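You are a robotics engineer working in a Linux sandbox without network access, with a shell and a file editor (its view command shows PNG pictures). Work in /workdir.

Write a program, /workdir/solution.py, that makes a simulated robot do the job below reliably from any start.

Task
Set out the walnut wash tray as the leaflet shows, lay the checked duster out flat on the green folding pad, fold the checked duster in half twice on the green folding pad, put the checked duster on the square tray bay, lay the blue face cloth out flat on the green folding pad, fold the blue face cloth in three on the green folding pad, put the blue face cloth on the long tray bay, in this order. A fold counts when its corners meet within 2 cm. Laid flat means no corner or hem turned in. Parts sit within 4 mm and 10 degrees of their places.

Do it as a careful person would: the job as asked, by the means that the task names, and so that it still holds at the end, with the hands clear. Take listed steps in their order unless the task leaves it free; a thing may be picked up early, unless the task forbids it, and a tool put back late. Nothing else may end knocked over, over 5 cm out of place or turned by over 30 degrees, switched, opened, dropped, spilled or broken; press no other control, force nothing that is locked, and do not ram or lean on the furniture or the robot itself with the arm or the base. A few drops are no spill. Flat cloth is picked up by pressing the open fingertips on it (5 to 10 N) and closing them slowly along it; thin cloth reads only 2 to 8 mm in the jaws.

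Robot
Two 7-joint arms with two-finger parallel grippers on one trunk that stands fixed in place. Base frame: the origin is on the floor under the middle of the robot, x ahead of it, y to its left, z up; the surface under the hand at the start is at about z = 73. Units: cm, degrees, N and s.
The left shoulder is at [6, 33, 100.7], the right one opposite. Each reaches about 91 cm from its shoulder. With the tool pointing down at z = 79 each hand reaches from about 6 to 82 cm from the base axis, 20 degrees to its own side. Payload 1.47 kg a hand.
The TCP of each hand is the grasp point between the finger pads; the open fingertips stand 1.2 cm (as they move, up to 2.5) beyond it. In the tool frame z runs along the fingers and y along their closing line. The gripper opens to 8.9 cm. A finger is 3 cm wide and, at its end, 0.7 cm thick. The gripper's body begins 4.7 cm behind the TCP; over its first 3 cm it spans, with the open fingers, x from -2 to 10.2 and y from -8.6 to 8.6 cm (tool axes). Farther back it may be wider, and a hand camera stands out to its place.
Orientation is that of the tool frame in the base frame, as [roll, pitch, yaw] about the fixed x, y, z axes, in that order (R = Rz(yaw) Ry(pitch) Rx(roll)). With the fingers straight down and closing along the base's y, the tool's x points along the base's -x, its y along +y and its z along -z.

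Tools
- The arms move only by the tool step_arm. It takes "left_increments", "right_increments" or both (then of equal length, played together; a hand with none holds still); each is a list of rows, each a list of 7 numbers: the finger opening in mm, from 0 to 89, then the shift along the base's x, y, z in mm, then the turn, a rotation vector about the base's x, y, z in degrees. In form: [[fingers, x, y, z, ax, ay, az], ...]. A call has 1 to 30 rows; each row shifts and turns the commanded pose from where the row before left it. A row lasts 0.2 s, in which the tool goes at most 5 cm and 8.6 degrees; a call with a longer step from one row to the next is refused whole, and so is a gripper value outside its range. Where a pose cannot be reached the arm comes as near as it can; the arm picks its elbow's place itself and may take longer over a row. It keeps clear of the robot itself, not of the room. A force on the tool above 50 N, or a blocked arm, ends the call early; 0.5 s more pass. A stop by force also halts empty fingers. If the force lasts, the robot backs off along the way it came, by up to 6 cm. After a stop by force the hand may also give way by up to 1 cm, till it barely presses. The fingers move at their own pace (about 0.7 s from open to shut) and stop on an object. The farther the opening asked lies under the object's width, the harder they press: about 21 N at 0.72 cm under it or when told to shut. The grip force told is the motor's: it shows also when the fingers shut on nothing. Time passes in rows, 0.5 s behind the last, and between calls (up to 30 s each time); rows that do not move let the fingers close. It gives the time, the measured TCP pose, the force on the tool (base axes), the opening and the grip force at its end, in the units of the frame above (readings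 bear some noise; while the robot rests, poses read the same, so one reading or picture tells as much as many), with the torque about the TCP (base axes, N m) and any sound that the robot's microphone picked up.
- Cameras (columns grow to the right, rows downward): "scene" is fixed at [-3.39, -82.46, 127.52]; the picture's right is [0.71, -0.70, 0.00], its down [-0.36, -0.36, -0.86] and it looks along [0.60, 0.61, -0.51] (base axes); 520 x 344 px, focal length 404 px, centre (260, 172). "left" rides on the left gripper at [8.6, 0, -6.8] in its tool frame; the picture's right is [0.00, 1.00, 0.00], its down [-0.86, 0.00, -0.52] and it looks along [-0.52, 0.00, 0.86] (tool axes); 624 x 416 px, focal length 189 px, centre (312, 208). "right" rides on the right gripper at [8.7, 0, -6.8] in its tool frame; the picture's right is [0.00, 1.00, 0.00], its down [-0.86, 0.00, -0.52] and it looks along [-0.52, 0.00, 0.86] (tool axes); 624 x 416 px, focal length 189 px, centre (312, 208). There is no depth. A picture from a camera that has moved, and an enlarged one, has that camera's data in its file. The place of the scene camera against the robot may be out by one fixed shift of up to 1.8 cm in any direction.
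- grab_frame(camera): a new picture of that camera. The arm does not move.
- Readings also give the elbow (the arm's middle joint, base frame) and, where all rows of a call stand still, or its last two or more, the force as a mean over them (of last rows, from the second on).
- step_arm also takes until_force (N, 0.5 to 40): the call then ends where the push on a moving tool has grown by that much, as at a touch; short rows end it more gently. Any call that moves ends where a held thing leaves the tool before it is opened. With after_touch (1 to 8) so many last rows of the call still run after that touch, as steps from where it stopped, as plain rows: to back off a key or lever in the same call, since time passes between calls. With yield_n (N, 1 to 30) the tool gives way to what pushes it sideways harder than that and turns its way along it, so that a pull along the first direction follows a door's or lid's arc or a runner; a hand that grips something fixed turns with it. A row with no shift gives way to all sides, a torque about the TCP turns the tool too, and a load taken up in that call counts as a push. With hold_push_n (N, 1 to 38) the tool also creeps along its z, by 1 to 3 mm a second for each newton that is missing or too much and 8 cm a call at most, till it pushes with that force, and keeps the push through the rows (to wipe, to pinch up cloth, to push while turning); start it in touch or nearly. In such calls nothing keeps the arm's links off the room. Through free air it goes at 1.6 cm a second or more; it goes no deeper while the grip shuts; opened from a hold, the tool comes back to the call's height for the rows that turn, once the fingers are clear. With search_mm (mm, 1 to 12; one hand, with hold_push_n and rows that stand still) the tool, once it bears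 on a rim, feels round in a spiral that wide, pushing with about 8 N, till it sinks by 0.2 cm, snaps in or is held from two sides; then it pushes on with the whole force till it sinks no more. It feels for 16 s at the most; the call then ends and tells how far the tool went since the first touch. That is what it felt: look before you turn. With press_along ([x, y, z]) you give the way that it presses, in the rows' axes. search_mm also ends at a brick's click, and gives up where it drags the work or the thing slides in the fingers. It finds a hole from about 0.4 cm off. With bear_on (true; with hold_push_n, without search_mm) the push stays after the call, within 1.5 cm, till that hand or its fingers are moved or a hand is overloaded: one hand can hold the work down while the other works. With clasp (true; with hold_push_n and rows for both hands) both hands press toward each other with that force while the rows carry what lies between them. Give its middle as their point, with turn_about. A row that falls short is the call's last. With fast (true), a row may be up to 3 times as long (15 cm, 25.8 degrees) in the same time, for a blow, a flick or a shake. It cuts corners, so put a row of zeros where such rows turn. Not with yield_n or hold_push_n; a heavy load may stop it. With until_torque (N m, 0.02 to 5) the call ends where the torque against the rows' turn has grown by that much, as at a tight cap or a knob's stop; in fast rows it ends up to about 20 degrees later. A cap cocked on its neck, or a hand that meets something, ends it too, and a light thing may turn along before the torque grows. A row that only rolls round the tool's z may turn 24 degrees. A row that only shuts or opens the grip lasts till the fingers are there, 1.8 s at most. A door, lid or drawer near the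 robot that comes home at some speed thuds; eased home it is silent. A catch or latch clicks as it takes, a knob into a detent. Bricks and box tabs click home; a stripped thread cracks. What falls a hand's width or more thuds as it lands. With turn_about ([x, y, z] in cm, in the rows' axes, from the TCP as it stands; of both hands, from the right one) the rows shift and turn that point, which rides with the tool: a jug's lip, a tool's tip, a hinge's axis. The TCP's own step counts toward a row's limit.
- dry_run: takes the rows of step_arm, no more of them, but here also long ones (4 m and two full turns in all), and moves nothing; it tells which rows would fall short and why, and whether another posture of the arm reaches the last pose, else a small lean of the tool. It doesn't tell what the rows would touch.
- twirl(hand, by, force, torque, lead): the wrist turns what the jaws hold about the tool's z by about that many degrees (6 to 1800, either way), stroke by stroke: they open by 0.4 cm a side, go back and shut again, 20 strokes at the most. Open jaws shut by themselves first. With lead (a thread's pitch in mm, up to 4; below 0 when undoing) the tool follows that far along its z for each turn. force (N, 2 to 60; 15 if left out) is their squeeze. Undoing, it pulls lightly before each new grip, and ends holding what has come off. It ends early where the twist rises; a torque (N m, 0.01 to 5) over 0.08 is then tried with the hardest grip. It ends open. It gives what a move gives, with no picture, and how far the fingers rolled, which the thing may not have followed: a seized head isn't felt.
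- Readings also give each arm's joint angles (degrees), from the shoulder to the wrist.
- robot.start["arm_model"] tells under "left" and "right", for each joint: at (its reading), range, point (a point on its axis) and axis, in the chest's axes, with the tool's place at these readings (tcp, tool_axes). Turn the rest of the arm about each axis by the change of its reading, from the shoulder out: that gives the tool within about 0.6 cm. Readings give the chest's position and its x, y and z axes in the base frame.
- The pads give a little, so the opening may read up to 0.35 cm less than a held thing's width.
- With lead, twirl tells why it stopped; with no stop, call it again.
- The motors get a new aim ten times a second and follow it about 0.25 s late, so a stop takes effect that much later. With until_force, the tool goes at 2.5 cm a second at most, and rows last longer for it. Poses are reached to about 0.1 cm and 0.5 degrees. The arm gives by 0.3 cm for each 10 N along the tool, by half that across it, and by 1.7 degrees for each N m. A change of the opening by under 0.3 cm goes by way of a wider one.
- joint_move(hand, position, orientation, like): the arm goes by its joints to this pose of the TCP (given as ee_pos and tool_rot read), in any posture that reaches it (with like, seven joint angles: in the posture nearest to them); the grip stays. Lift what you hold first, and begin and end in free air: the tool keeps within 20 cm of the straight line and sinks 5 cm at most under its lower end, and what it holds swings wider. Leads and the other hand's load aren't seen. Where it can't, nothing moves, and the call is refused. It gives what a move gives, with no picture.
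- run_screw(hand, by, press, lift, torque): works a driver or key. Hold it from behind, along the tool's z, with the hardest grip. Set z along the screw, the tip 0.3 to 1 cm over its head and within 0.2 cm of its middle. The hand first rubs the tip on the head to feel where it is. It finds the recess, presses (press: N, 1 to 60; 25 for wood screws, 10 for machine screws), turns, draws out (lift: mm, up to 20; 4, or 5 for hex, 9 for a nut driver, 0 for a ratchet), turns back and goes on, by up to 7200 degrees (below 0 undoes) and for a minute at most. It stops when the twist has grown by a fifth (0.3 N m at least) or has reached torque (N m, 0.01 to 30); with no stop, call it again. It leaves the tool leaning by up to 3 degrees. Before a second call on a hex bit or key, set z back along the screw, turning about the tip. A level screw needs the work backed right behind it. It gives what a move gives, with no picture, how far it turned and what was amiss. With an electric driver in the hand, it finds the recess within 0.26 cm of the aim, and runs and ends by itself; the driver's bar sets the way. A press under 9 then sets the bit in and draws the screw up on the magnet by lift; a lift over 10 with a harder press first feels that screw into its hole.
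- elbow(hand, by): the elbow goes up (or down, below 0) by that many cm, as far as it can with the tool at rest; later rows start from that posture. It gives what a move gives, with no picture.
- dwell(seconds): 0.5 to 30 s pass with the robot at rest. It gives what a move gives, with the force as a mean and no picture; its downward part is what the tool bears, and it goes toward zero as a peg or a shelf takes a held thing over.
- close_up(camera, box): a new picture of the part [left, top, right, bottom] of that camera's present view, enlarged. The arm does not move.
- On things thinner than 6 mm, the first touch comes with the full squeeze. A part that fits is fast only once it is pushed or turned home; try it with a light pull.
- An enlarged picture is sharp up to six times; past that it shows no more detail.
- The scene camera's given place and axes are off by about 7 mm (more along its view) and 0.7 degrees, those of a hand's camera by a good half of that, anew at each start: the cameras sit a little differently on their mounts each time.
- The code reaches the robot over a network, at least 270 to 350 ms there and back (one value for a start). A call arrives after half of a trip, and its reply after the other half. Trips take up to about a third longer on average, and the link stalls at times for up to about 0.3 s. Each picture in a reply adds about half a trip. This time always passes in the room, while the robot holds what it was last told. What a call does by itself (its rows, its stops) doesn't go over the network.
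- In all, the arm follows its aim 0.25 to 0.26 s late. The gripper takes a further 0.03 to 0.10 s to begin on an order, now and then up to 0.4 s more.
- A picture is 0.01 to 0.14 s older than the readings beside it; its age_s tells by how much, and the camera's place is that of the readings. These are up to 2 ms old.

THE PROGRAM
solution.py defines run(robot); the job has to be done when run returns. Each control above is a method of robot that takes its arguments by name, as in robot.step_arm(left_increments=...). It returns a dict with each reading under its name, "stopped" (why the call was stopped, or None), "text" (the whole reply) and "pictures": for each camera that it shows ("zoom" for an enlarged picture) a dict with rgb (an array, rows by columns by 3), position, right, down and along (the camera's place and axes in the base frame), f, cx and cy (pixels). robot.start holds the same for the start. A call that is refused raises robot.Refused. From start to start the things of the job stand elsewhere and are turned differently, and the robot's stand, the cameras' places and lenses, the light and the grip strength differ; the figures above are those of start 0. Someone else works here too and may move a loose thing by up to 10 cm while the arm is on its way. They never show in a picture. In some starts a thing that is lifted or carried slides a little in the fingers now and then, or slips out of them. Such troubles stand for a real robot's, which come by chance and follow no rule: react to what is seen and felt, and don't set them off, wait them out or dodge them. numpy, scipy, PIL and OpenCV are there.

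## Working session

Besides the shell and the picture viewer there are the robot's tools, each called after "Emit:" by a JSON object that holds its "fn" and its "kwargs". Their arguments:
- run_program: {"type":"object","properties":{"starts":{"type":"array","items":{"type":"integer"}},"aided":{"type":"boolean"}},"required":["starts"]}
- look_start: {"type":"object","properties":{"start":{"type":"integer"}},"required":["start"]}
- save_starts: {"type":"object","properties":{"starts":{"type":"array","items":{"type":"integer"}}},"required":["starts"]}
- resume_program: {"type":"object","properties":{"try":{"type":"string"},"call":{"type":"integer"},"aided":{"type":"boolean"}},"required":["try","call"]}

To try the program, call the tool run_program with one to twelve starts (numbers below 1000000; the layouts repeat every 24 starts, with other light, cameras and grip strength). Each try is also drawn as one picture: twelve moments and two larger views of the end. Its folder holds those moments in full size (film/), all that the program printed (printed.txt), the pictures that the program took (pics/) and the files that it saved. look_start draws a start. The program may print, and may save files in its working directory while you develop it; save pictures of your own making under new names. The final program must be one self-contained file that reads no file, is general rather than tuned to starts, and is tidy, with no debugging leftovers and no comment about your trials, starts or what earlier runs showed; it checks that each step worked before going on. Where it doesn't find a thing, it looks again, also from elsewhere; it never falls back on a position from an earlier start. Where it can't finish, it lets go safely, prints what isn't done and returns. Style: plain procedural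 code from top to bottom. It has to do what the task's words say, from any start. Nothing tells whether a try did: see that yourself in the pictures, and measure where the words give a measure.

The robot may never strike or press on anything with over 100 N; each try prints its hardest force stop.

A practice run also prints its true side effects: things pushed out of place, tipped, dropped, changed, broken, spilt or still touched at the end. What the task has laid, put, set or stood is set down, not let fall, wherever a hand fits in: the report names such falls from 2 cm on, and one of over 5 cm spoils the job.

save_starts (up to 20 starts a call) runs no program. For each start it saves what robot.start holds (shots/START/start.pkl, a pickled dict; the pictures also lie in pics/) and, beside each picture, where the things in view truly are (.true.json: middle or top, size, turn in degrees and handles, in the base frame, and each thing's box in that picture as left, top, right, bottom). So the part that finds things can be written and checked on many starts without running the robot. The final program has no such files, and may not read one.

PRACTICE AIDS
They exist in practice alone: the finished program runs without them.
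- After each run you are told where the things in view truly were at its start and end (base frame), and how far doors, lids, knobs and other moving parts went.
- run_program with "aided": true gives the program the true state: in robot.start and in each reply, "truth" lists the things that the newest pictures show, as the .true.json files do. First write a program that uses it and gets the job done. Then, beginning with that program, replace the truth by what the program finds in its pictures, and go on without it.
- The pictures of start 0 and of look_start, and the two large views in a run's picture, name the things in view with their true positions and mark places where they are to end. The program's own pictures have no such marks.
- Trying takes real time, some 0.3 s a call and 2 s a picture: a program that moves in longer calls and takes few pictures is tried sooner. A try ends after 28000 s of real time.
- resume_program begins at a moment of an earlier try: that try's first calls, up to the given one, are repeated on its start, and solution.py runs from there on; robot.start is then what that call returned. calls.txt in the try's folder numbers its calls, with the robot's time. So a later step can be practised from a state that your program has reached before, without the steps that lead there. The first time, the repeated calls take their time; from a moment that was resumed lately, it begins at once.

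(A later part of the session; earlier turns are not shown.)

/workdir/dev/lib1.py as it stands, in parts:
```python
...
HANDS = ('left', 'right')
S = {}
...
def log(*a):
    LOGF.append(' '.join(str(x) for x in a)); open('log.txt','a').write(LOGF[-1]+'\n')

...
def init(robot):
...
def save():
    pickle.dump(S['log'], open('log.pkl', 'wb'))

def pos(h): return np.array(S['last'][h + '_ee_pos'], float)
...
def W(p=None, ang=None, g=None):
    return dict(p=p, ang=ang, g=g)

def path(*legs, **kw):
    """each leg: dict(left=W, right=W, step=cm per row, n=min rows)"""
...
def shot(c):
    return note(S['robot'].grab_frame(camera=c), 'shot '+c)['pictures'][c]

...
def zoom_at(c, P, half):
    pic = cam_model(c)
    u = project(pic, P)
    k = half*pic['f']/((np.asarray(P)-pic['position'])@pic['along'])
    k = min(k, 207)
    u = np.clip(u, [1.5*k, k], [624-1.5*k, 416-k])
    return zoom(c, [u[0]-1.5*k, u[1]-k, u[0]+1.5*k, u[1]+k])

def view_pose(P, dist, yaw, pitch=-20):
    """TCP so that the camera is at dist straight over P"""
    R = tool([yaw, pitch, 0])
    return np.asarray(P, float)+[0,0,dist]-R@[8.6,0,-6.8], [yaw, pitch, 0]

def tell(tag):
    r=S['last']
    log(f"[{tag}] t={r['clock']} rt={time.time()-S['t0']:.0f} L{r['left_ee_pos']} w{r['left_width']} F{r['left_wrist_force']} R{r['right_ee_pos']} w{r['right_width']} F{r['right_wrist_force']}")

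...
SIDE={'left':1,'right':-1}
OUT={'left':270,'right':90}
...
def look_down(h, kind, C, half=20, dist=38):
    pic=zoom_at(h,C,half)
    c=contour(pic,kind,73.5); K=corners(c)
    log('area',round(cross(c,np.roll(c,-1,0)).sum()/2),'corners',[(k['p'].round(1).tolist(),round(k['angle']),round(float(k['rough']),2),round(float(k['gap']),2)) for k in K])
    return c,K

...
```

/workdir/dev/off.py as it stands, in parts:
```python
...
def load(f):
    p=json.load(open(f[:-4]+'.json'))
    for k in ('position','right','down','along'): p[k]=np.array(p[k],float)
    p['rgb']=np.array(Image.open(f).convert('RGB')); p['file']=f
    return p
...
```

View /workdir/dev/m.png

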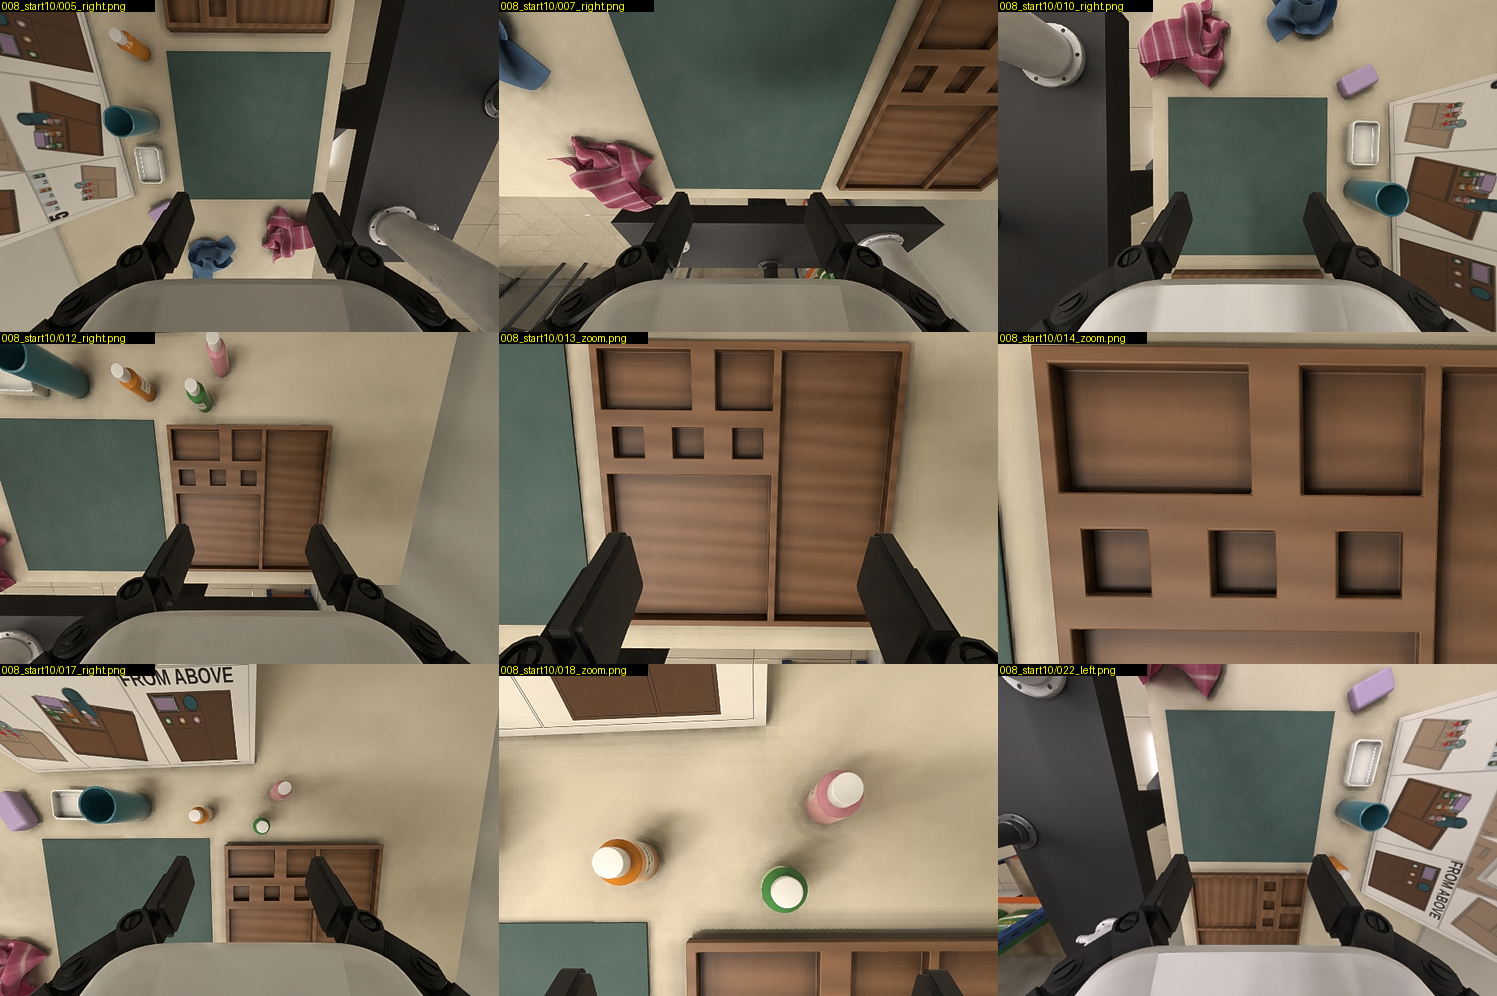

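```bash
cd /workdir; ls; ls dev runs | head -80; wc -l dev/*.py; cat dev/lib1.py
```

```text
dev
pics
runs
shots
solution.py
start0
dev:
cal.py
lib0.py
lib1.py
m.png
m2.png
m_right0.png
m_right1.png
m_scene0.png
m_scene1.png
mont.py
off.py
t1.py
t2.py
t3.py
t4.py
t5.py

runs:
003_start0
004_start1
004_start1007
004_start2
004_start24
004_start25
004_start3
004_start4
004_start48
004_start5
004_start6
005_start1
006_start0
006_start1
006_start2
006_start3
006_start4
006_start5
007_start0
007_start1
007_start2
007_start3
007_start4
007_start5
007_start6
007_start7
008_start10
008_start11
008_start12
008_start13
008_start14
008_start15
008_start8
008_start9
   50 dev/cal.py
   90 dev/lib0.py
  275 dev/lib1.py
   17 dev/mont.py
   15 dev/off.py
   10 dev/t1.py
   16 dev/t2.py
   28 dev/t3.py
   36 dev/t4.py
   78 dev/t5.py
  615 total
import math, time, pickle
import numpy as np
import cv2
from scipy.spatial.transform import Rotation as Rot

DOWN = np.diag([-1.0, 1.0, -1.0])
HANDS = ('left', 'right')
S = {}
LOGF = []
def log(*a):
    LOGF.append(' '.join(str(x) for x in a)); open('log.txt','a').write(LOGF[-1]+'\n')

def tool(ang):
    """yaw, pitch (fingers swing away from the camera's side when positive), roll"""
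    return Rot.from_euler('ZYX', [ang[0], -ang[1], ang[2]], degrees=True).as_matrix() @ DOWN

def init(robot):
    S['robot'] = robot; S['last'] = robot.start; S['log'] = []; S['t0']=time.time()
    S['grip'] = {h: min(89, 10*robot.start[h+'_width']) for h in HANDS}
    for h in HANDS:
        if robot.start[h+'_grasp_force']>3: S['grip'][h]=0
    S['truth'] = {}
    note(robot.start, 'start')
    S['ang'] = {}
    for h in HANDS:
        a = Rot.from_matrix(rot(h) @ DOWN.T).as_euler('ZYX', degrees=True)
        q = robot.start[h+'_joint angles']
        p = pos(h); az = math.degrees(math.atan2(p[1]-(33 if h=='left' else -33), p[0]-6))
        guess = az + 180 + (q[6] if h=='left' else -q[6])
        a[0] += 360*round((guess-a[0])/360); a[1] = -a[1]
        S['ang'][h] = a

def note(r, what):
    for t in r.get('truth', []) or []:
        S['truth'][t['name']] = t
    if 'left_ee_pos' in r: S['last'] = r
    S['log'].append((what, {k: v for k, v in r.items() if k != 'pictures'}))
    return r

def save():
    pickle.dump(S['log'], open('log.pkl', 'wb'))

def pos(h): return np.array(S['last'][h + '_ee_pos'], float)
def rot(h): return Rot.from_euler('xyz', S['last'][h + '_tool_rot'], degrees=True).as_matrix()
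def width(h): return S['last'][h+'_width']

def W(p=None, ang=None, g=None):
    return dict(p=p, ang=ang, g=g)

def path(*legs, **kw):
    """each leg: dict(left=W, right=W, step=cm per row, n=min rows)"""
    hands = [h for h in HANDS if any(h in l for l in legs)]
    cur = {h: [pos(h), np.array(S['ang'][h], float), S['grip'][h], rot(h)] for h in hands}
    rows = {h: [] for h in hands}
    for l in legs:
        goal = {}
        n = l.get('n', 1)
        for h in hands:
            w = l.get(h) or W()
            p = cur[h][0] if w['p'] is None else np.asarray(w['p'], float)
            a = cur[h][1] if w['ang'] is None else np.array((list(np.atleast_1d(w['ang']))+[0,0])[:3], float)
            g = cur[h][2] if w['g'] is None else w['g']
            goal[h] = p, a, g
            n = max(n, math.ceil(np.linalg.norm(p-cur[h][0])/l.get('step', 4.5)), math.ceil(np.linalg.norm(a-cur[h][1])/l.get('turn', 7.5)))
        for h in hands:
            p0, a0, g0, R0 = cur[h]; p, a, g = goal[h]
            for i in range(1, n+1):
                R = tool(a0+(a-a0)*i/n)
                dr = Rot.from_matrix(R @ R0.T).as_rotvec(degrees=True)
                dr *= min(1, 8.5/max(1e-9,np.linalg.norm(dr)))
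                R0 = Rot.from_rotvec(dr, degrees=True).as_matrix() @ R0
                gi = g0+(g-g0)*i/n if l.get('ease') else g
                rows[h].append([float(gi), *map(float, (p-p0)*10/n), *map(float, dr)])
            cur[h] = [p, a, g, R0]
    N = len(rows[hands[0]])
    for h in hands: S['ang'][h] = cur[h][1]; S['grip'][h] = cur[h][2]
    for i in range(0, N, 30):
        r = note(S['robot'].step_arm(**{h+'_increments': rows[h][i:i+30] for h in hands}, **kw), 'step')
        if r['stopped']:
            log('stopped', r['stopped'][:90]); break
    else:
        for h in hands:
            e = np.linalg.norm(pos(h)-cur[h][0]); ea=np.degrees(Rot.from_matrix(rot(h)@cur[h][3].T).magnitude())
            if (e > 1 or ea>3) and 'hold_push_n' not in kw: log('short', h, round(e,1), round(ea,1), cur[h][0].round(1), cur[h][1], r[h+'_joint angles'])
    return r

def mv(h, p=None, ang=None, g=None, step=4.5, n=1, **kw):
    return path({h: W(p, ang, g), 'step': step, 'n': n}, **kw)

def jmove(h, p, ang, like=None):
    ang = np.array((list(np.atleast_1d(ang))+[0,0])[:3], float)
    if like is None:
        s = 1 if h=='left' else -1
        az = math.degrees(math.atan2(p[1]-33*s, p[0]-6))
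        like = [-s*az, 0, 0, 120, 0, 60, s*(ang[0]-az-180)]
    r = note(S['robot'].joint_move(hand=h, position=[float(x) for x in p], orientation=[float(x) for x in Rot.from_matrix(tool(ang)).as_euler('xyz', degrees=True)], like=[float(x) for x in like]), 'jmove')
    S['ang'][h] = ang
    return r

def shot(c):
    return note(S['robot'].grab_frame(camera=c), 'shot '+c)['pictures'][c]

def zoom(c, box):
    return note(S['robot'].close_up(camera=c, box=[int(b) for b in box]), 'zoom '+c)['pictures']['zoom']

def project(pic, P):
    d = np.asarray(P, float) - pic['position']
    z = d @ pic['along']
    return np.stack([pic['cx'] + pic['f'] * (d @ pic['right']) / z, pic['cy'] + pic['f'] * (d @ pic['down']) / z], -1)

def rays(pic, uv):
    uv = np.asarray(uv, float)
    return pic['along'] + ((uv[..., :1]-pic['cx'])*pic['right'] + (uv[..., 1:]-pic['cy'])*pic['down'])/pic['f']

def on_plane(pic, uv, z):
    d = rays(pic, uv)
    return pic['position'] + d*((z-pic['position'][2])/d[..., 2:])

def cam_model(h):
    p = pos(h); R = rot(h)
    return dict(position=p+R@[8.6,0,-6.8], right=R@[0,1,0], down=R@[-.856,0,-.517], along=R@[-.517,0,.856], f=189.3, cx=312, cy=208)

def zoom_at(c, P, half):
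    pic = cam_model(c)
    u = project(pic, P)
    k = half*pic['f']/((np.asarray(P)-pic['position'])@pic['along'])
    k = min(k, 207)
    u = np.clip(u, [1.5*k, k], [624-1.5*k, 416-k])
    return zoom(c, [u[0]-1.5*k, u[1]-k, u[0]+1.5*k, u[1]+k])

def view_pose(P, dist, yaw, pitch=-20):
    """TCP so that the camera is at dist straight over P"""
    R = tool([yaw, pitch, 0])
    return np.asarray(P, float)+[0,0,dist]-R@[8.6,0,-6.8], [yaw, pitch, 0]

def tell(tag):
    r=S['last']
    log(f"[{tag}] t={r['clock']} rt={time.time()-S['t0']:.0f} L{r['left_ee_pos']} w{r['left_width']} F{r['left_wrist_force']} R{r['right_ee_pos']} w{r['right_width']} F{r['right_wrist_force']}")

def cloth_mask(rgb, kind):
    hsv = cv2.cvtColor(cv2.GaussianBlur(rgb,(0,0),0.8), cv2.COLOR_RGB2HSV)
    h, s, v = [hsv[...,i].astype(int) for i in range(3)]
    if kind=='duster': m = ((h>158)|(h<3))&(s>40)&(v>25)
    else: m = (h>96)&(h<118)&(s>45)&(v>25)
    m = cv2.morphologyEx(m.astype(np.uint8), cv2.MORPH_CLOSE, np.ones((5,5),np.uint8))
    n, lab, st, _ = cv2.connectedComponentsWithStats(m)
    if n<2: return m
    return (lab==1+np.argmax(st[1:,4])).astype(np.uint8)

def outline(pic, kind, z):
    m = cloth_mask(pic['rgb'], kind)
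    c = max(cv2.findContours(m, cv2.RETR_EXTERNAL, cv2.CHAIN_APPROX_NONE)[0], key=len)[:,0].astype(float)
    return on_plane(pic, c+0.5, z)

def pinch(hands, force=7, n=5):
    return path({**{h: W() for h in hands}, 'n':3}, {**{h: W(g=0) for h in hands}, 'n':n, 'ease':True}, {'n':1}, hold_push_n=force)

LAY={0: [44.28, 13.46, 100.36, 39.15, -24.67, 106.24], 1: [42.33, 18.68, 101.1, 35.23, -60.4, 101.43], 2: [43.9, 34.62, 105.88, 40.7, -53.02, 106.68], 3: [36.87, 13.17, 107.6, 33.26, -62.38, 98.76], 4: [43.78, 15.01, 105.75, 40.8, -21.86, 107.69], 5: [47.48, 15.26, 97.05, 35.02, -60.63, 101.34], 6: [43.8, 14.95, 99.72, 45.74, -28.57, 103.9], 7: [41.11, 21.31, 105.96, 46.68, -64.76, 99.88], 8: [47.51, 27.54, 101.84, 46.99, -64.39, 105.39], 9: [49.18, 11.56, 97.78, 33.22, -62.4, 101.9], 10: [39.55, 24.02, 104.21, 54.38, -8.93, 99.73], 11: [39.86, 23.5, 103.84, 44.79, -11.66, 104.46], 12: [56.92, 31.8, 99.68, 61.31, -19.17, 97.56], 13: [49.37, 20.31, 97.17, 35.26, -60.37, 105.53], 14: [41.62, 20.23, 104.04, 44.39, -67.52, 103.49], 15: [44.69, 38.35, 101.82, 50.25, -59.56, 100.51], 16: [49.24, 33.67, 97.41, 45.59, -8.03, 102.76], 17: [42.21, 19.03, 101.82, 47.09, -28.04, 102.4], 18: [48.66, 21.99, 97.19, 47.34, -63.94, 100.98], 19: [47.95, 32.76, 102.8, 38.91, -55.88, 104.99], 20: [45.0, 10.72, 98.35, 43.37, -28.65, 102.9], 21: [42.51, 18.3, 106.47, 35.38, -60.23, 101.67], 22: [38.8, 25.25, 105.68, 59.81, -21.16, 97.55], 23: [47.71, 23.99, 97.42, 49.21, -22.22, 98.74]}
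def layout():
    v=np.array(S['robot'].start['left_ee_pos']+S['robot'].start['right_ee_pos']); return min(LAY,key=lambda k:np.linalg.norm(v-LAY[k]))

SIDE={'left':1,'right':-1}
OUT={'left':270,'right':90}
def other(h): return 'left' if h=='right' else 'right'

def triangulate(pics, uvs):
    A=np.zeros((3,3)); b=np.zeros(3)
    for p,u in zip(pics,uvs):
        d=rays(p,u); d=d/np.linalg.norm(d); M=np.eye(3)-np.outer(d,d); A+=M; b+=M@p['position']
    return np.linalg.solve(A,b)

def lowest_px(pic, kind):
    m=cloth_mask(pic['rgb'],kind)
    v,u=np.nonzero(m)
    if len(v)<50: return None
    uv=np.stack([u,v],1)+0.5
    d=rays(pic,uv); el=d[:,2]/np.abs(d[:,1])
    k=el<el.min()+1.5/pic['f']
    return uv[k].mean(0)

def find_tip(h, kind):
    """h looks at the cloth that hangs from the other hand"""
    s=SIDE[h]; top=pos(other(h))
    pic=shot(h); u=lowest_px(pic,kind)
    if u is None: return None
    d=rays(pic,u); guess=pic['position']+d*(top[1]-pic['position'][1])/d[1]
    z=max(guess[2]+5.5,89)
    pics=[]
    for dx in (-7,7):
        mv(h,[top[0]+dx,top[1]+s*15,z],[OUT[h],70,0],89)
        pics.append(shot(h))
    tip=triangulate(pics,[lowest_px(p,kind) for p in pics])
    log('tip',tip.round(1),'guess',guess.round(1),'len',np.linalg.norm(tip-top).round(1))
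    return tip

def take_tip(h, tip, depth=1.6):
    s=SIDE[h]; a=[OUT[h],70,0]; z=tool(a)[:,2]
    p=tip+[0,0,depth]-0.3*z
    path({h:W(p-8*z,a,80)},{h:W(p),'step':3},{h:W(g=0),'n':5})
    tell('took')

def swap(h, top_at):
    """h holds the tip; it goes up, the other hand comes down and lets go"""
    o=other(h); s=SIDE[o]; l=np.linalg.norm(pos(h)-pos(o))
    p0=pos(h); legs=[]
    for f,a in ((0.5,55),(1,110)):
        ph=p0+(top_at-p0)*f
        rel=0.85*l*np.array([0,s*math.sin(math.radians(a)),math.cos(math.radians(a))])
        legs.append({h:W(ph,[OUT[h],70-35*f,0]),o:W(ph+rel,[OUT[o],35,0]),'step':4})
    path(*legs)
    q=pos(o)
    path({o:W(g=70),'n':3},{o:W(q+[0,s*6,2])},{o:W([top_at[0],top_at[1]+s*20,98],[OUT[o],70,0],89)})
    tell('swapped')

def first_grab(kind, c, P):
    p,a=view_pose(c,28,180)
    mv('left',p,a)
    pic=zoom_at('left',c,14)
    o=outline(pic,kind,74); m=o.mean(0)
    sc=np.linalg.norm(o-m,axis=1)-100*(o[:,0]<P[0]-17)
    tip=o[np.argmax(sc)]
    near=o[np.linalg.norm(o-tip,axis=1)<6].mean(0); d=(near-tip)[:2]; d/=np.linalg.norm(d)
    g=tip[:2]+4*d
    yaw=(math.degrees(math.atan2(d[1],d[0]))-135)%180+135
    path({'left':W([*g,83],yaw,60)},{'left':W([*g,75.8])})
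    pinch(['left']); tell('pinch')
    return g

def ortho(pic, centre, half, z, res=0.1):
    """top-down image: rows run along -x, columns along -y"""
    n=int(round(2*half/res)); t=half-(np.arange(n)+0.5)*res
    X,Y=np.meshgrid(centre[0]+t,centre[1]+t,indexing='ij')
    uv=(project(pic,np.stack([X,Y,np.full_like(X,z)],-1))-0.5).astype(np.float32)
    return cv2.remap(pic['rgb'],uv[...,0],uv[...,1],cv2.INTER_LINEAR)

def resample(c, ds):
    c=np.vstack([c,c[:1]]); s=np.r_[0,np.cumsum(np.linalg.norm(np.diff(c,axis=0),axis=1))]
    t=np.arange(0,s[-1],ds)
    return np.stack([np.interp(t,s,c[:,i]) for i in range(2)],1)

def cross(a,b): return a[...,0]*b[...,1]-a[...,1]*b[...,0]
def unit(v): return v/np.linalg.norm(v)

def contour(pic, kind, z):
    from scipy.ndimage import gaussian_filter1d
    c=gaussian_filter1d(outline(pic,kind,z)[:,:2],1.0,axis=0,mode='wrap')
    if cross(c,np.roll(c,-1,0)).sum()<0: c=c[::-1]
    return resample(c,0.1)

def corners(c, reach=35):
    """convex corners of an anticlockwise outline sampled every mm"""
    n=len(c); out=[]
    a=np.roll(c,15,0)-c; b=np.roll(c,-15,0)-c
    turn=np.degrees(np.arctan2(cross(-a,b),(-a*b).sum(1)))
    for i in range(n):
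        if turn[i]<45 or turn[i]<turn[(i+np.arange(-15,16))%n].max(): continue
        L=[]
        for s in (-1,1):
            q=c[(i+s*np.arange(5,reach))%n]; m=q.mean(0); u,sv,vt=np.linalg.svd(q-m); d=vt[0]*np.sign(vt[0]@(m-c[i]))
            L.append((m,d,sv[1]/len(q)**.5))
        (m0,d0,r0),(m1,d1,r1)=L
        if abs(cross(d0,d1))<0.3: continue
        p=m0+d0*cross(m1-m0,d1)/cross(d0,d1)
        out.append(dict(i=i,p=p,d0=d0,d1=d1,angle=math.degrees(math.acos(d0@d1)),rough=max(r0,r1),gap=np.linalg.norm(p-c[i])))
    return out

def look_down(h, kind, C, half=20, dist=38):
    pic=zoom_at(h,C,half)
    c=contour(pic,kind,73.5); K=corners(c)
    log('area',round(cross(c,np.roll(c,-1,0)).sum()/2),'corners',[(k['p'].round(1).tolist(),round(k['angle']),round(float(k['rough']),2),round(float(k['gap']),2)) for k in K])
    return c,K

def yaw_for(h, closing, prefer):
    y=math.degrees(math.atan2(closing[1],closing[0]))+90
    return prefer+(y-prefer+90)%180-90
```

```bash
cd /workdir; cat dev/t5.py; cat dev/cal.py; cat dev/off.py; cat dev/mont.py
```

```text
def calib_views(P):
    jmove('left',[38,40,102],270)
    for h in ('right','left'):
        s=SIDE[h]
        for k,(dx,dy,d,yaw,pitch) in enumerate(((0,3,36,OUT[h],-15),(8,0,25,180,5),(0,-3,32,360-OUT[h],-30))):
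            p,a=view_pose(P+[dx,dy*s,0],d,yaw,pitch)
            if k==0 and h=='right': jmove(h,p,a)
            else: mv(h,p,a)
            shot(h)
        if h=='right':
            mv(h,*view_pose(P+[8,-36,0],32,180,-20)); shot(h); zoom_at(h,P+[0,-36,1],18); zoom_at(h,P+[9,-30,1],8)
            mv(h,*view_pose(P+[22,-25,0],30,180,-25)); shot(h); zoom_at(h,P+[24,-25,1],12)
            mv(h,[P[0]-3,P[1]-24,102],[90,70,0])
        else:
            mv(h,*view_pose(P+[22,10,0],30,180,-25)); shot(h); zoom_at(h,P+[24,10,1],12)

def lay(P, span, drop, sign, x_end, pitch=0, extra=4):
    """both hands hold the cloth; it is laid by leading along sign*x"""
    def at(x,z): return {h:W([x,P[1]+SIDE[h]*span/2,z],[OUT[h],pitch,0]) for h in HANDS}
    x0=x_end-sign*(drop+extra)
    path(at(x0,73.3+drop+5),{**at(x0+sign*extra,73.3+drop),'step':2.5},{**at(x_end-sign*2,77.5),'step':3},{**at(x_end,76.3),'step':2})

def run(robot):
    init(robot)
    kind = 'duster' if layout()%2==0 else 'blue'
    L = 26 if kind=='duster' else 22
    name = 'checked duster' if kind=='duster' else 'blue face cloth'
    P=np.array(S['truth']['green folding pad']['top'])
    c=np.array(S['truth'][name]['centre'])
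    T=np.array([min(P[0]-3,42),P[1],122.])
    calib_views(P); tell('calib')
    try:
        g=first_grab(kind,c,P)
        path({'left':W([*g,100])},{'left':W(T,[270,35,0])}); tell('up')
        h='right'
        for k in range(4):
            tip=find_tip(h,kind)
            l=np.linalg.norm(tip-pos(other(h)))
            take_tip(h,tip)
            if k>=1 and l>1.15*L: break
            if k==3: break
            swap(h,T)
            h=other(h)
        o=other(h); s=SIDE[h]
        l=np.linalg.norm(pos(h)-pos(o))+1
        M=np.array([P[0]+10,P[1],100])
        path({h:W(M+[-6,s*l*0.33,5-l*0.3],[OUT[h],50,0]),o:W(M+[-6,-s*l*0.33,5+l*0.3],[OUT[o],30,0])},{h:W(M+[0,s*l/2,0],[OUT[h],20,0]),o:W(M-[0,s*l/2,0],[OUT[o],20,0])}); tell('diag')
        lay(P,l,0.7*L,-1,P[0]-12,20)
        # the right hand lets go and looks
        path({'right':W(g=40),'n':3},{'right':W(pos('right')+[0,-3,8])},{'right':W(*view_pose(P+[0,-6,0],32,90,-15),89)})
        c,K=look_down('right',kind,P)
        k=max(K,key=lambda k:k['p'][0]-0.2*abs(k['angle']-90))
        A=pos('left')[:2]; e=k['d0'] if k['d0'][1]>k['d1'][1] else k['d1']; f=k['d1'] if e is k['d0'] else k['d0']
        g=k['p']+2.0*e+2.7*f
        yaw=yaw_for('right',f,90)
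        path({'right':W([*g,81],yaw,45)},{'right':W([*g,75.7])}); pinch(['right']); tell('apex'); shot('right')
        d=np.linalg.norm(pos('left')-pos('right')); log('span',d)
        m=(pos('left')+pos('right'))/2
        path({x:W(pos(x)+[0,0,10]) for x in HANDS},{x:W([P[0]+5,P[1]+SIDE[x]*d/2,106],OUT[x]) for x in HANDS})
        path({**{x:W(pos(x)+[0,SIDE[x]*2.5,0]) for x in HANDS},'n':8},until_force=2.5); tell('taut')
        d=np.linalg.norm(pos('left')-pos('right'))-0.7; log('span',d)
        shot('scene')
        lay(P,d,L,-1,P[0]-L/2+2,0,3)
        path({**{x:W(g=45) for x in HANDS},'n':4,'ease':True},{x:W(pos(x)+[0,0,8]) for x in HANDS},{'left':W(*view_pose(P,38,180),89),'right':W(P+[0,-30,22])})
        c,K=look_down('left',kind,P); tell('pass1')
        K=sorted(K,key=lambda k:-k['p'][0]+0.2*abs(k['angle']-90))[:2]; K=sorted(K,key=lambda k:-k['p'][1])
        e=unit(K[0]['p']-K[1]['p']); n=np.array([e[1],-e[0]]); d=np.linalg.norm(K[0]['p']-K[1]['p']); log('hem',d)
        if abs(d-L)<4:
            G={x:k['p']-2.7*n-SIDE[x]*1.8*e for x,k in zip(HANDS,K)}
            path({x:W([*G[x],83],yaw_for(x,n,OUT[x]),45) for x in HANDS},{x:W([*G[x],75.7]) for x in HANDS}); pinch(HANDS); tell('two'); shot('left')
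            d-=3.6
            path({x:W([P[0],P[1]+SIDE[x]*d/2,105],OUT[x]) for x in HANDS}); tell('two up')
            lay(P,d,L-3,1,P[0]+L/2-2.7,0,5)
            path({**{x:W(g=45) for x in HANDS},'n':4,'ease':True},{x:W(pos(x)+[0,0,8]) for x in HANDS},{'left':W(*view_pose(P,38,180),89),'right':W(P+[0,-30,22])})
            c,K=look_down('left',kind,P); tell('pass2')
    except Exception as e:
        import traceback; log(traceback.format_exc()[-300:])
    save()
from off import *
from lib1 import *
from scipy.optimize import least_squares
from scipy.ndimage import map_coordinates
def corrected(pic, k):
    C=np.stack([pic['right'],pic['down'],pic['along']],1)
    C2=C@Rot.from_rotvec(k[3:6],degrees=True).as_matrix()
    q=dict(pic); q['position']=pic['position']+C@k[:3]; q['right'],q['down'],q['along']=C2.T
    if len(k)>6: q['f']=pic['f']*(1+k[6]/100)
    return q
def pad_edges(pad, n=40):
    c,s=math.cos(math.radians(pad[2])),math.sin(math.radians(pad[2])); R=np.array([[c,-s],[s,c]])
    t=np.linspace(-16,16,n); P=[];N=[]
    for nx,ny in ((1,0),(-1,0),(0,1),(0,-1)):
        nn=R@[nx,ny]; tt=R@[-ny,nx]
        P.append(pad[:2]+17*nn+t[:,None]*tt); N.append(np.tile(nn,(n,1)))
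    return np.vstack(P),np.vstack(N)
def edge_px(pic,pad,reach):
    P,N=pad_edges(pad); s=np.arange(-reach,reach+1e-6,0.04)
    Q=P[:,None]+N[:,None]*s[None,:,None]; uv=project(pic,np.dstack([Q,np.full(Q.shape[:2],pad[3])]))
    ok=(uv>2).all((1,2))&(uv[...,0]<622).all(1)&(uv[...,1]<414).all(1)
    r=map_coordinates(pic['rgb'][...,0].astype(float),[uv[...,1]-.5,uv[...,0]-.5],order=1)
    g=map_coordinates(pic['rgb'][...,1].astype(float),[uv[...,1]-.5,uv[...,0]-.5],order=1)
    lo,hi=r[:,:3].mean(1),r[:,-3:].mean(1)
    ok&=(g[:,:3].mean(1)>1.08*lo)&(hi>1.8*lo)&(g[:,-3:].mean(1)>0.75*hi)&(lo>15)
    i=np.argmax(r>((lo+hi)/2)[:,None],1).clip(1); a=np.arange(len(i))
    f=((lo+hi)/2-r[a,i-1])/np.maximum(r[a,i]-r[a,i-1],1e-3)
    u=uv[a,i-1]+(uv[a,i]-uv[a,i-1])*f.clip(0,1)[:,None]
    return u[ok],np.nonzero(ok)[0]
def calib(pics,pad,usef=True):
    x=np.r_[np.zeros(7),pad]
    for reach in (1.6,0.9,0.7):
        obs=[edge_px(corrected(p,x[:7]),x[7:],reach) for p in pics]
        def res(x):
            P,N=pad_edges(x[7:]); o=[]
            for p,(u,i) in zip(pics,obs):
                o.append(((on_plane(corrected(p,x[:7]),u,x[10])[:,:2]-P[i])*N[i]).sum(1))
            return np.r_[np.concatenate(o)/0.03,x[:3]/0.5,x[3:6]/0.5,x[6]/(2 if usef else 0.001),(x[10]-73.3)/0.3]
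        r=least_squares(res,x,loss='soft_l1'); x=r.x
    return x,[len(o[1]) for o in obs],np.median(abs(r.fun))*0.03
if __name__=='__main__':
  np.set_printoptions(precision=2,suppress=True,linewidth=200)
  for run in sorted(glob.glob('/workdir/runs/008*')):
    if not os.path.exists(run+'/log.pkl'): continue
    P=np.array(truth0(run)['green folding pad']['top'])
    for h in ('right','left'):
        pics=[load(f) for f in sorted(glob.glob(run+f'/pics/*_{h}.png'))[1:4]]
        for usef in (True,False):
            x,n,e=calib(pics,np.r_[P[:2]+0.3,0,73.3],usef)
            print(run[-7:],h[0],x[:7],x[7:]-[P[0],P[1],0,73.3],n,round(e,3))
import sys, glob, json, pickle, os
sys.path.insert(0,'/workdir/dev')
import numpy as np, cv2
from PIL import Image
from mont import mont
def load(f):
    p=json.load(open(f[:-4]+'.json'))
    for k in ('position','right','down','along'): p[k]=np.array(p[k],float)
    p['rgb']=np.array(Image.open(f).convert('RGB')); p['file']=f
    return p
def truth0(run):
    T={}
    for w,r in pickle.load(open(run+'/log.pkl','rb'))[:25]:
        for t in r.get('truth',[]): T.setdefault(t['name'],t)
    return T
import sys, glob
from PIL import Image, ImageDraw
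def mont(files, out, cols=3, scale=1.0, rot=0, labels=None):
    ims=[Image.open(f).convert('RGB') if isinstance(f,str) else Image.fromarray(f) for f in files]
    if rot: ims=[i.rotate(rot,expand=True) for i in ims]
    w=max(i.width for i in ims); h=max(i.height for i in ims)
    w=int(w*scale); h=int(h*scale)
    W=Image.new('RGB',(w*cols,h*((len(ims)+cols-1)//cols)))
    for k,i in enumerate(ims):
        i=i.resize((int(i.width*scale),int(i.height*scale)),Image.LANCZOS)
        lab=labels[k] if labels else ('/'.join(files[k].split('/')[-3:]).replace('/pics','') if isinstance(files[k],str) else str(k))
        d=ImageDraw.Draw(i); d.rectangle([0,0,6*len(lab)+4,11],fill=(0,0,0)); d.text((2,0),lab,fill=(255,255,0))
        W.paste(i,((k%cols)*w,(k//cols)*h))
    W.save(out)
if __name__=='__main__':
    out,cols,scale=sys.argv[1:4]
    mont(sys.argv[4:],out,int(cols),float(scale))
```

View /workdir/start0/pics/000_scene.png

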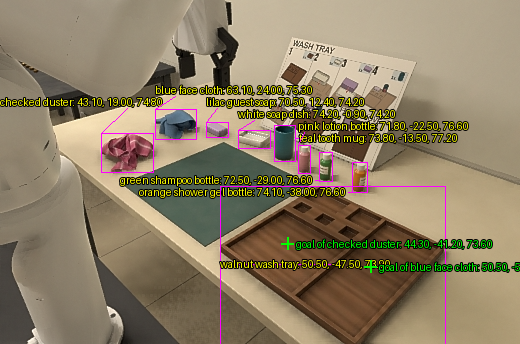

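```bash
cd /workdir; for s in 10 12 13; do ls runs/008_start$s/pics | grep png | tail -4 | tr '\n' ' '; tail -3 runs/008_start$s/calls.txt | cut -c1-150; tail -3 runs/008_start$s/log.txt | cut -c1-400; done; python3 dev/mont.py dev/m.png 3 0.8 $(for s in 10 12 13; do ls runs/008_start$s/pics/*zoom*.png | tail -2; done)
```

```text
070_scene.png 074_zoom.png 078_left.png 083_zoom.png 61 155.9 s step_arm
62 161.2 s step_arm
63 161.6 s close_up
[two up] t=151.1 rt=462 L[45.2, 19.77, 104.63] w0.3 F[-0.1, -1.8, -1.0] R[45.53, -3.05, 104.42] w0.23 F[-0.1, 1.4, -0.6]
area 680 corners [([53.9, 23.8], 141, 0.03, 0.48), ([32.4, 22.5], 91, 0.03, 0.17), ([34.0, -5.2], 90, 0.03, 0.19), ([57.2, -4.0], 99, 0.1, 0.54)]
[pass2] t=161.2 rt=496 L[39.65, 8.56, 102.09] w8.88 F[-0.4, -0.7, 0.0] R[45.5, -21.67, 95.25] w4.51 F[0.9, 0.1, -0.7]
068_scene.png 072_zoom.png 076_left.png 081_zoom.png 61 146.2 s step_arm
62 151.7 s step_arm
63 152.0 s close_up
[two up] t=141.6 rt=430 L[50.51, 11.17, 104.49] w0.24 F[0.3, -1.4, -0.3] R[50.38, -14.12, 104.26] w0.27 F[-1.1, 0.7, -0.4]
area 704 corners [([38.3, 14.6], 86, 0.04, 0.32), ([36.3, -13.8], 85, 0.05, 0.15), ([63.1, -16.0], 75, 0.02, 0.28), ([63.1, 11.9], 98, 0.14, 0.37)]
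[pass2] t=151.7 rt=459 L[44.45, -1.46, 101.66] w8.87 F[-0.6, 0.3, 1.1] R[50.46, -31.44, 95.28] w4.5 F[-0.2, 0.5, -0.1]
068_scene.png 072_zoom.png 076_left.png 081_zoom.png 61 142.6 s step_arm
62 148.2 s step_arm
63 148.6 s close_up
[two up] t=138.3 rt=421 L[50.22, 9.88, 104.74] w0.22 F[0.3, -1.4, -1.2] R[50.7, -12.74, 104.59] w0.24 F[-0.3, 0.7, -0.5]
area 565 corners [([61.6, 11.3], 80, 0.09, 0.62), ([38.6, 11.6], 92, 0.02, 0.1), ([38.2, -14.5], 85, 0.03, 0.3), ([60.4, -14.8], 85, 0.02, 0.27)]
[pass2] t=148.2 rt=457 L[45.01, -1.49, 101.85] w8.88 F[0.1, -0.2, 0.0] R[50.54, -31.7, 95.28] w4.43 F[-0.4, 0.0, -0.8]
```

View /workdir/dev/m.png

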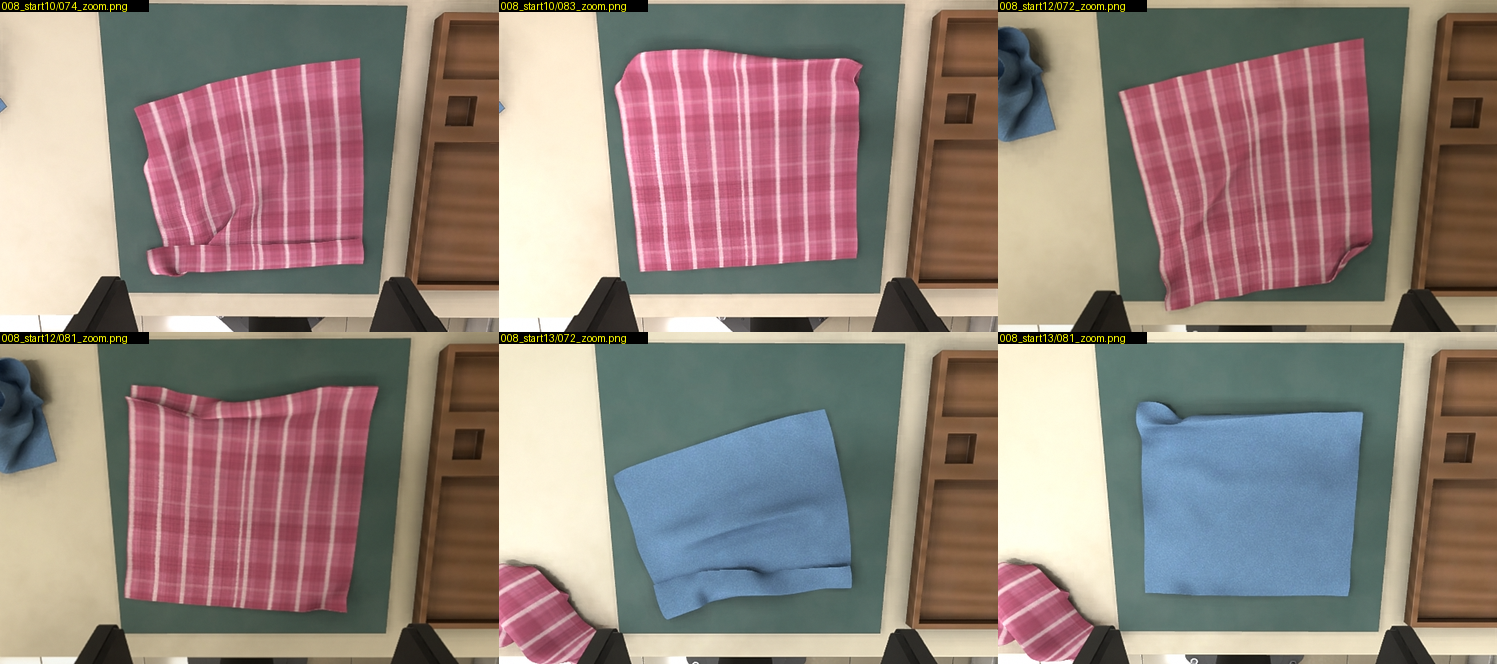

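```bash
cd /workdir; for s in 10 12 13; do echo $s; tail -12 runs/008_start$s/calls.txt | tr '\n' ';'; echo; done; ls runs/008_start13; python3 - <<'E'
import sys; sys.path.insert(0,'dev')
import pickle
L=pickle.load(open('runs/008_start13/log.pkl','rb'))
for i,(w,r) in enumerate(L[-10:],len(L)-10):
    print(i,w,r.get('clock'),r.get('left_ee_pos'),r.get('left_width'),r.get('left_mean force'), r.get('right_ee_pos'))
print(L[-1][1].get('truth'))
E
```

```text
10
52 124.0 s step_arm;53 124.3 s grab_frame;54 129.9 s step_arm;55 135.3 s step_arm;56 135.6 s close_up;57 139.9 s step_arm;58 148.2 s step_arm;59 148.6 s grab_frame;60 151.1 s step_arm;61 155.9 s step_arm;62 161.2 s step_arm;63 161.6 s close_up;
12
52 113.6 s step_arm;53 113.9 s grab_frame;54 119.0 s step_arm;55 125.2 s step_arm;56 125.6 s close_up;57 130.1 s step_arm;58 138.6 s step_arm;59 139.0 s grab_frame;60 141.6 s step_arm;61 146.2 s step_arm;62 151.7 s step_arm;63 152.0 s close_up;
13
52 111.2 s step_arm;53 111.6 s grab_frame;54 116.7 s step_arm;55 122.1 s step_arm;56 122.4 s close_up;57 126.8 s step_arm;58 135.3 s step_arm;59 135.7 s grab_frame;60 138.3 s step_arm;61 142.6 s step_arm;62 148.2 s step_arm;63 148.6 s close_up;
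calls.txt
film
film.png
log.pkl
log.txt
pics
printed.txt
solution.py
54 step 116.7 [41.48, 9.75, 76.23] 0.19 None [41.61, -12.57, 76.44]
55 step 122.1 [44.72, -1.68, 101.92] 8.89 None [50.21, -31.87, 95.11]
56 zoom left None None None None None
57 step 126.8 [51.44, 12.16, 75.81] 4.57 None [57.84, -9.09, 75.81]
58 step 135.3 [51.48, 12.09, 75.96] 0.57 [0.49, -0.3, 7.11] [57.7, -9.13, 75.91]
59 shot left None None None None None
60 step 138.3 [50.22, 9.88, 104.74] 0.22 None [50.7, -12.74, 104.59]
61 step 142.6 [58.78, 9.62, 76.16] 0.22 None [58.53, -12.52, 76.56]
62 step 148.2 [45.01, -1.49, 101.85] 8.88 None [50.54, -31.7, 95.28]
63 zoom left None None None None None
[{'name': 'white soap dish', 'centre': [76.6, 3.3, 74.2], 'size': [9.0, 5.6, 2.4], 'yaw': -87.0, 'tilt': 0, 'foot_top_z': [73.0, 75.4]}, {'name': 'lilac guest soap', 'centre': [81.2, 22.6, 74.2], 'size': [7.0, 4.0, 2.4], 'yaw': 16.0, 'tilt': 0, 'foot_top_z': [73.0, 75.4]}, {'name': 'teal tooth mug', 'centre': [73.5, -8.8, 77.2], 'size': [5.5, 5.5, 8.5], 'yaw': -159.0, 'tilt': 0, 'foot_top_z': [73.0, 81.5]}, {'name': 'green shampoo bottle', 'centre': [70.9, -20.0, 76.6], 'size': [3.0, 3.0, 7.2], 'yaw': 19.0, 'tilt': 0, 'foot_top_z': [73.0, 80.2]}, {'name': 'checked duster', 'centre': [36.3, 26.9, 74.6], 'corners': [[26.9, 19.5, 71.9], [31.9, 15.7, 73.1], [43.0, 28.2, 74.3], [38.6, 36.6, 73.1]], 'top_z': 78.3}, {'name': 'green folding pad', 'top': [50.5, -1.5, 73.3], 'size': [34.0, 34.0], 'yaw': 90.0}, {'name': 'square tray bay', 'top': [44.3, -31.2, 73.6], 'size': [17.4, 17.4], 'yaw': 90.0}, {'name': 'blue face cloth', 'centre': [50.4, -1.4, 73.6], 'corners': [[38.9, 11.6, 73.5], [38.6, -13.9, 73.8], [60.1, -14.1, 74.2], [61.1, 10.7, 74.0]], 'top_z': 75.9}, {'name': 'long tray bay', 'top': [50.5, -46.6, 73.6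], 'size': [11.8, 29.9], 'yaw': 90.0}, {'name': 'walnut wash tray', 'centre': [50.5, -37.5, 73.9], 'size': [31.6, 31.5, 1.8], 'yaw': -90.0, 'tilt': 0, 'foot_top_z': [73.0, 74.8]}]
```

```bash
cd /workdir; cat > dev/t6.py <<'E'
def both(f): return {h:f(h) for h in HANDS}
def run(robot):
    init(robot)
    for h in HANDS: S['ang'][h]=np.array([OUT[h],0,0.])
    P=np.r_[(pos('left')+pos('right'))[:2]/2,73.3]; d=pos('left')[1]-pos('right')[1]
    kind='duster' if robot.start['clock']>140 else 'blue'; L=28 if kind=='duster' else 25.5
    try:
        zoom_at('left',pos('left')-[0,0,2],5); zoom_at('right',pos('right')-[0,0,2],5); shot('scene')
        def at(x,z): return {h:W([x,P[1]+SIDE[h]*d/2,z],[OUT[h],0,0]) for h in HANDS}
        xe=P[0]+L/2-5; drop=L-3
        x0=xe-drop-3
        path(at(x0,73.3+drop+5),{**at(x0+5,73.3+drop),'step':2.5},{**at(xe,79.5),'step':3},{**at(xe+2,78.5),'step':2})
        zoom_at('left',pos('left')-[0,0,2],5); zoom_at('right',pos('right')-[0,0,2],5)
        path({**at(xe,76.4),'step':1})
        zoom_at('left',pos('left')-[0,0,2],5); zoom_at('right',pos('right')-[0,0,2],5)
        path({**both(lambda h:W()),'n':3},{**both(lambda h:W(pos(h)+[2.3,0,0],g=45)),'n':8,'ease':True},hold_push_n=4); tell('opened')
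        zoom_at('left',pos('left')-[0,0,2],5); zoom_at('right',pos('right')-[0,0,2],5)
        path(both(lambda h:W(pos(h)+[0,0,8])),{'left':W(*view_pose(P,38,180),89),'right':W(P+[0,-30,22])})
        c,K=look_down('left',kind,P); tell('pass2'); log(S['truth'])
    except Exception as e:
        import traceback; log(traceback.format_exc()[-300:])
    save()
E
cat dev/lib1.py dev/t6.py > solution.py
```

```text
(no output)
```

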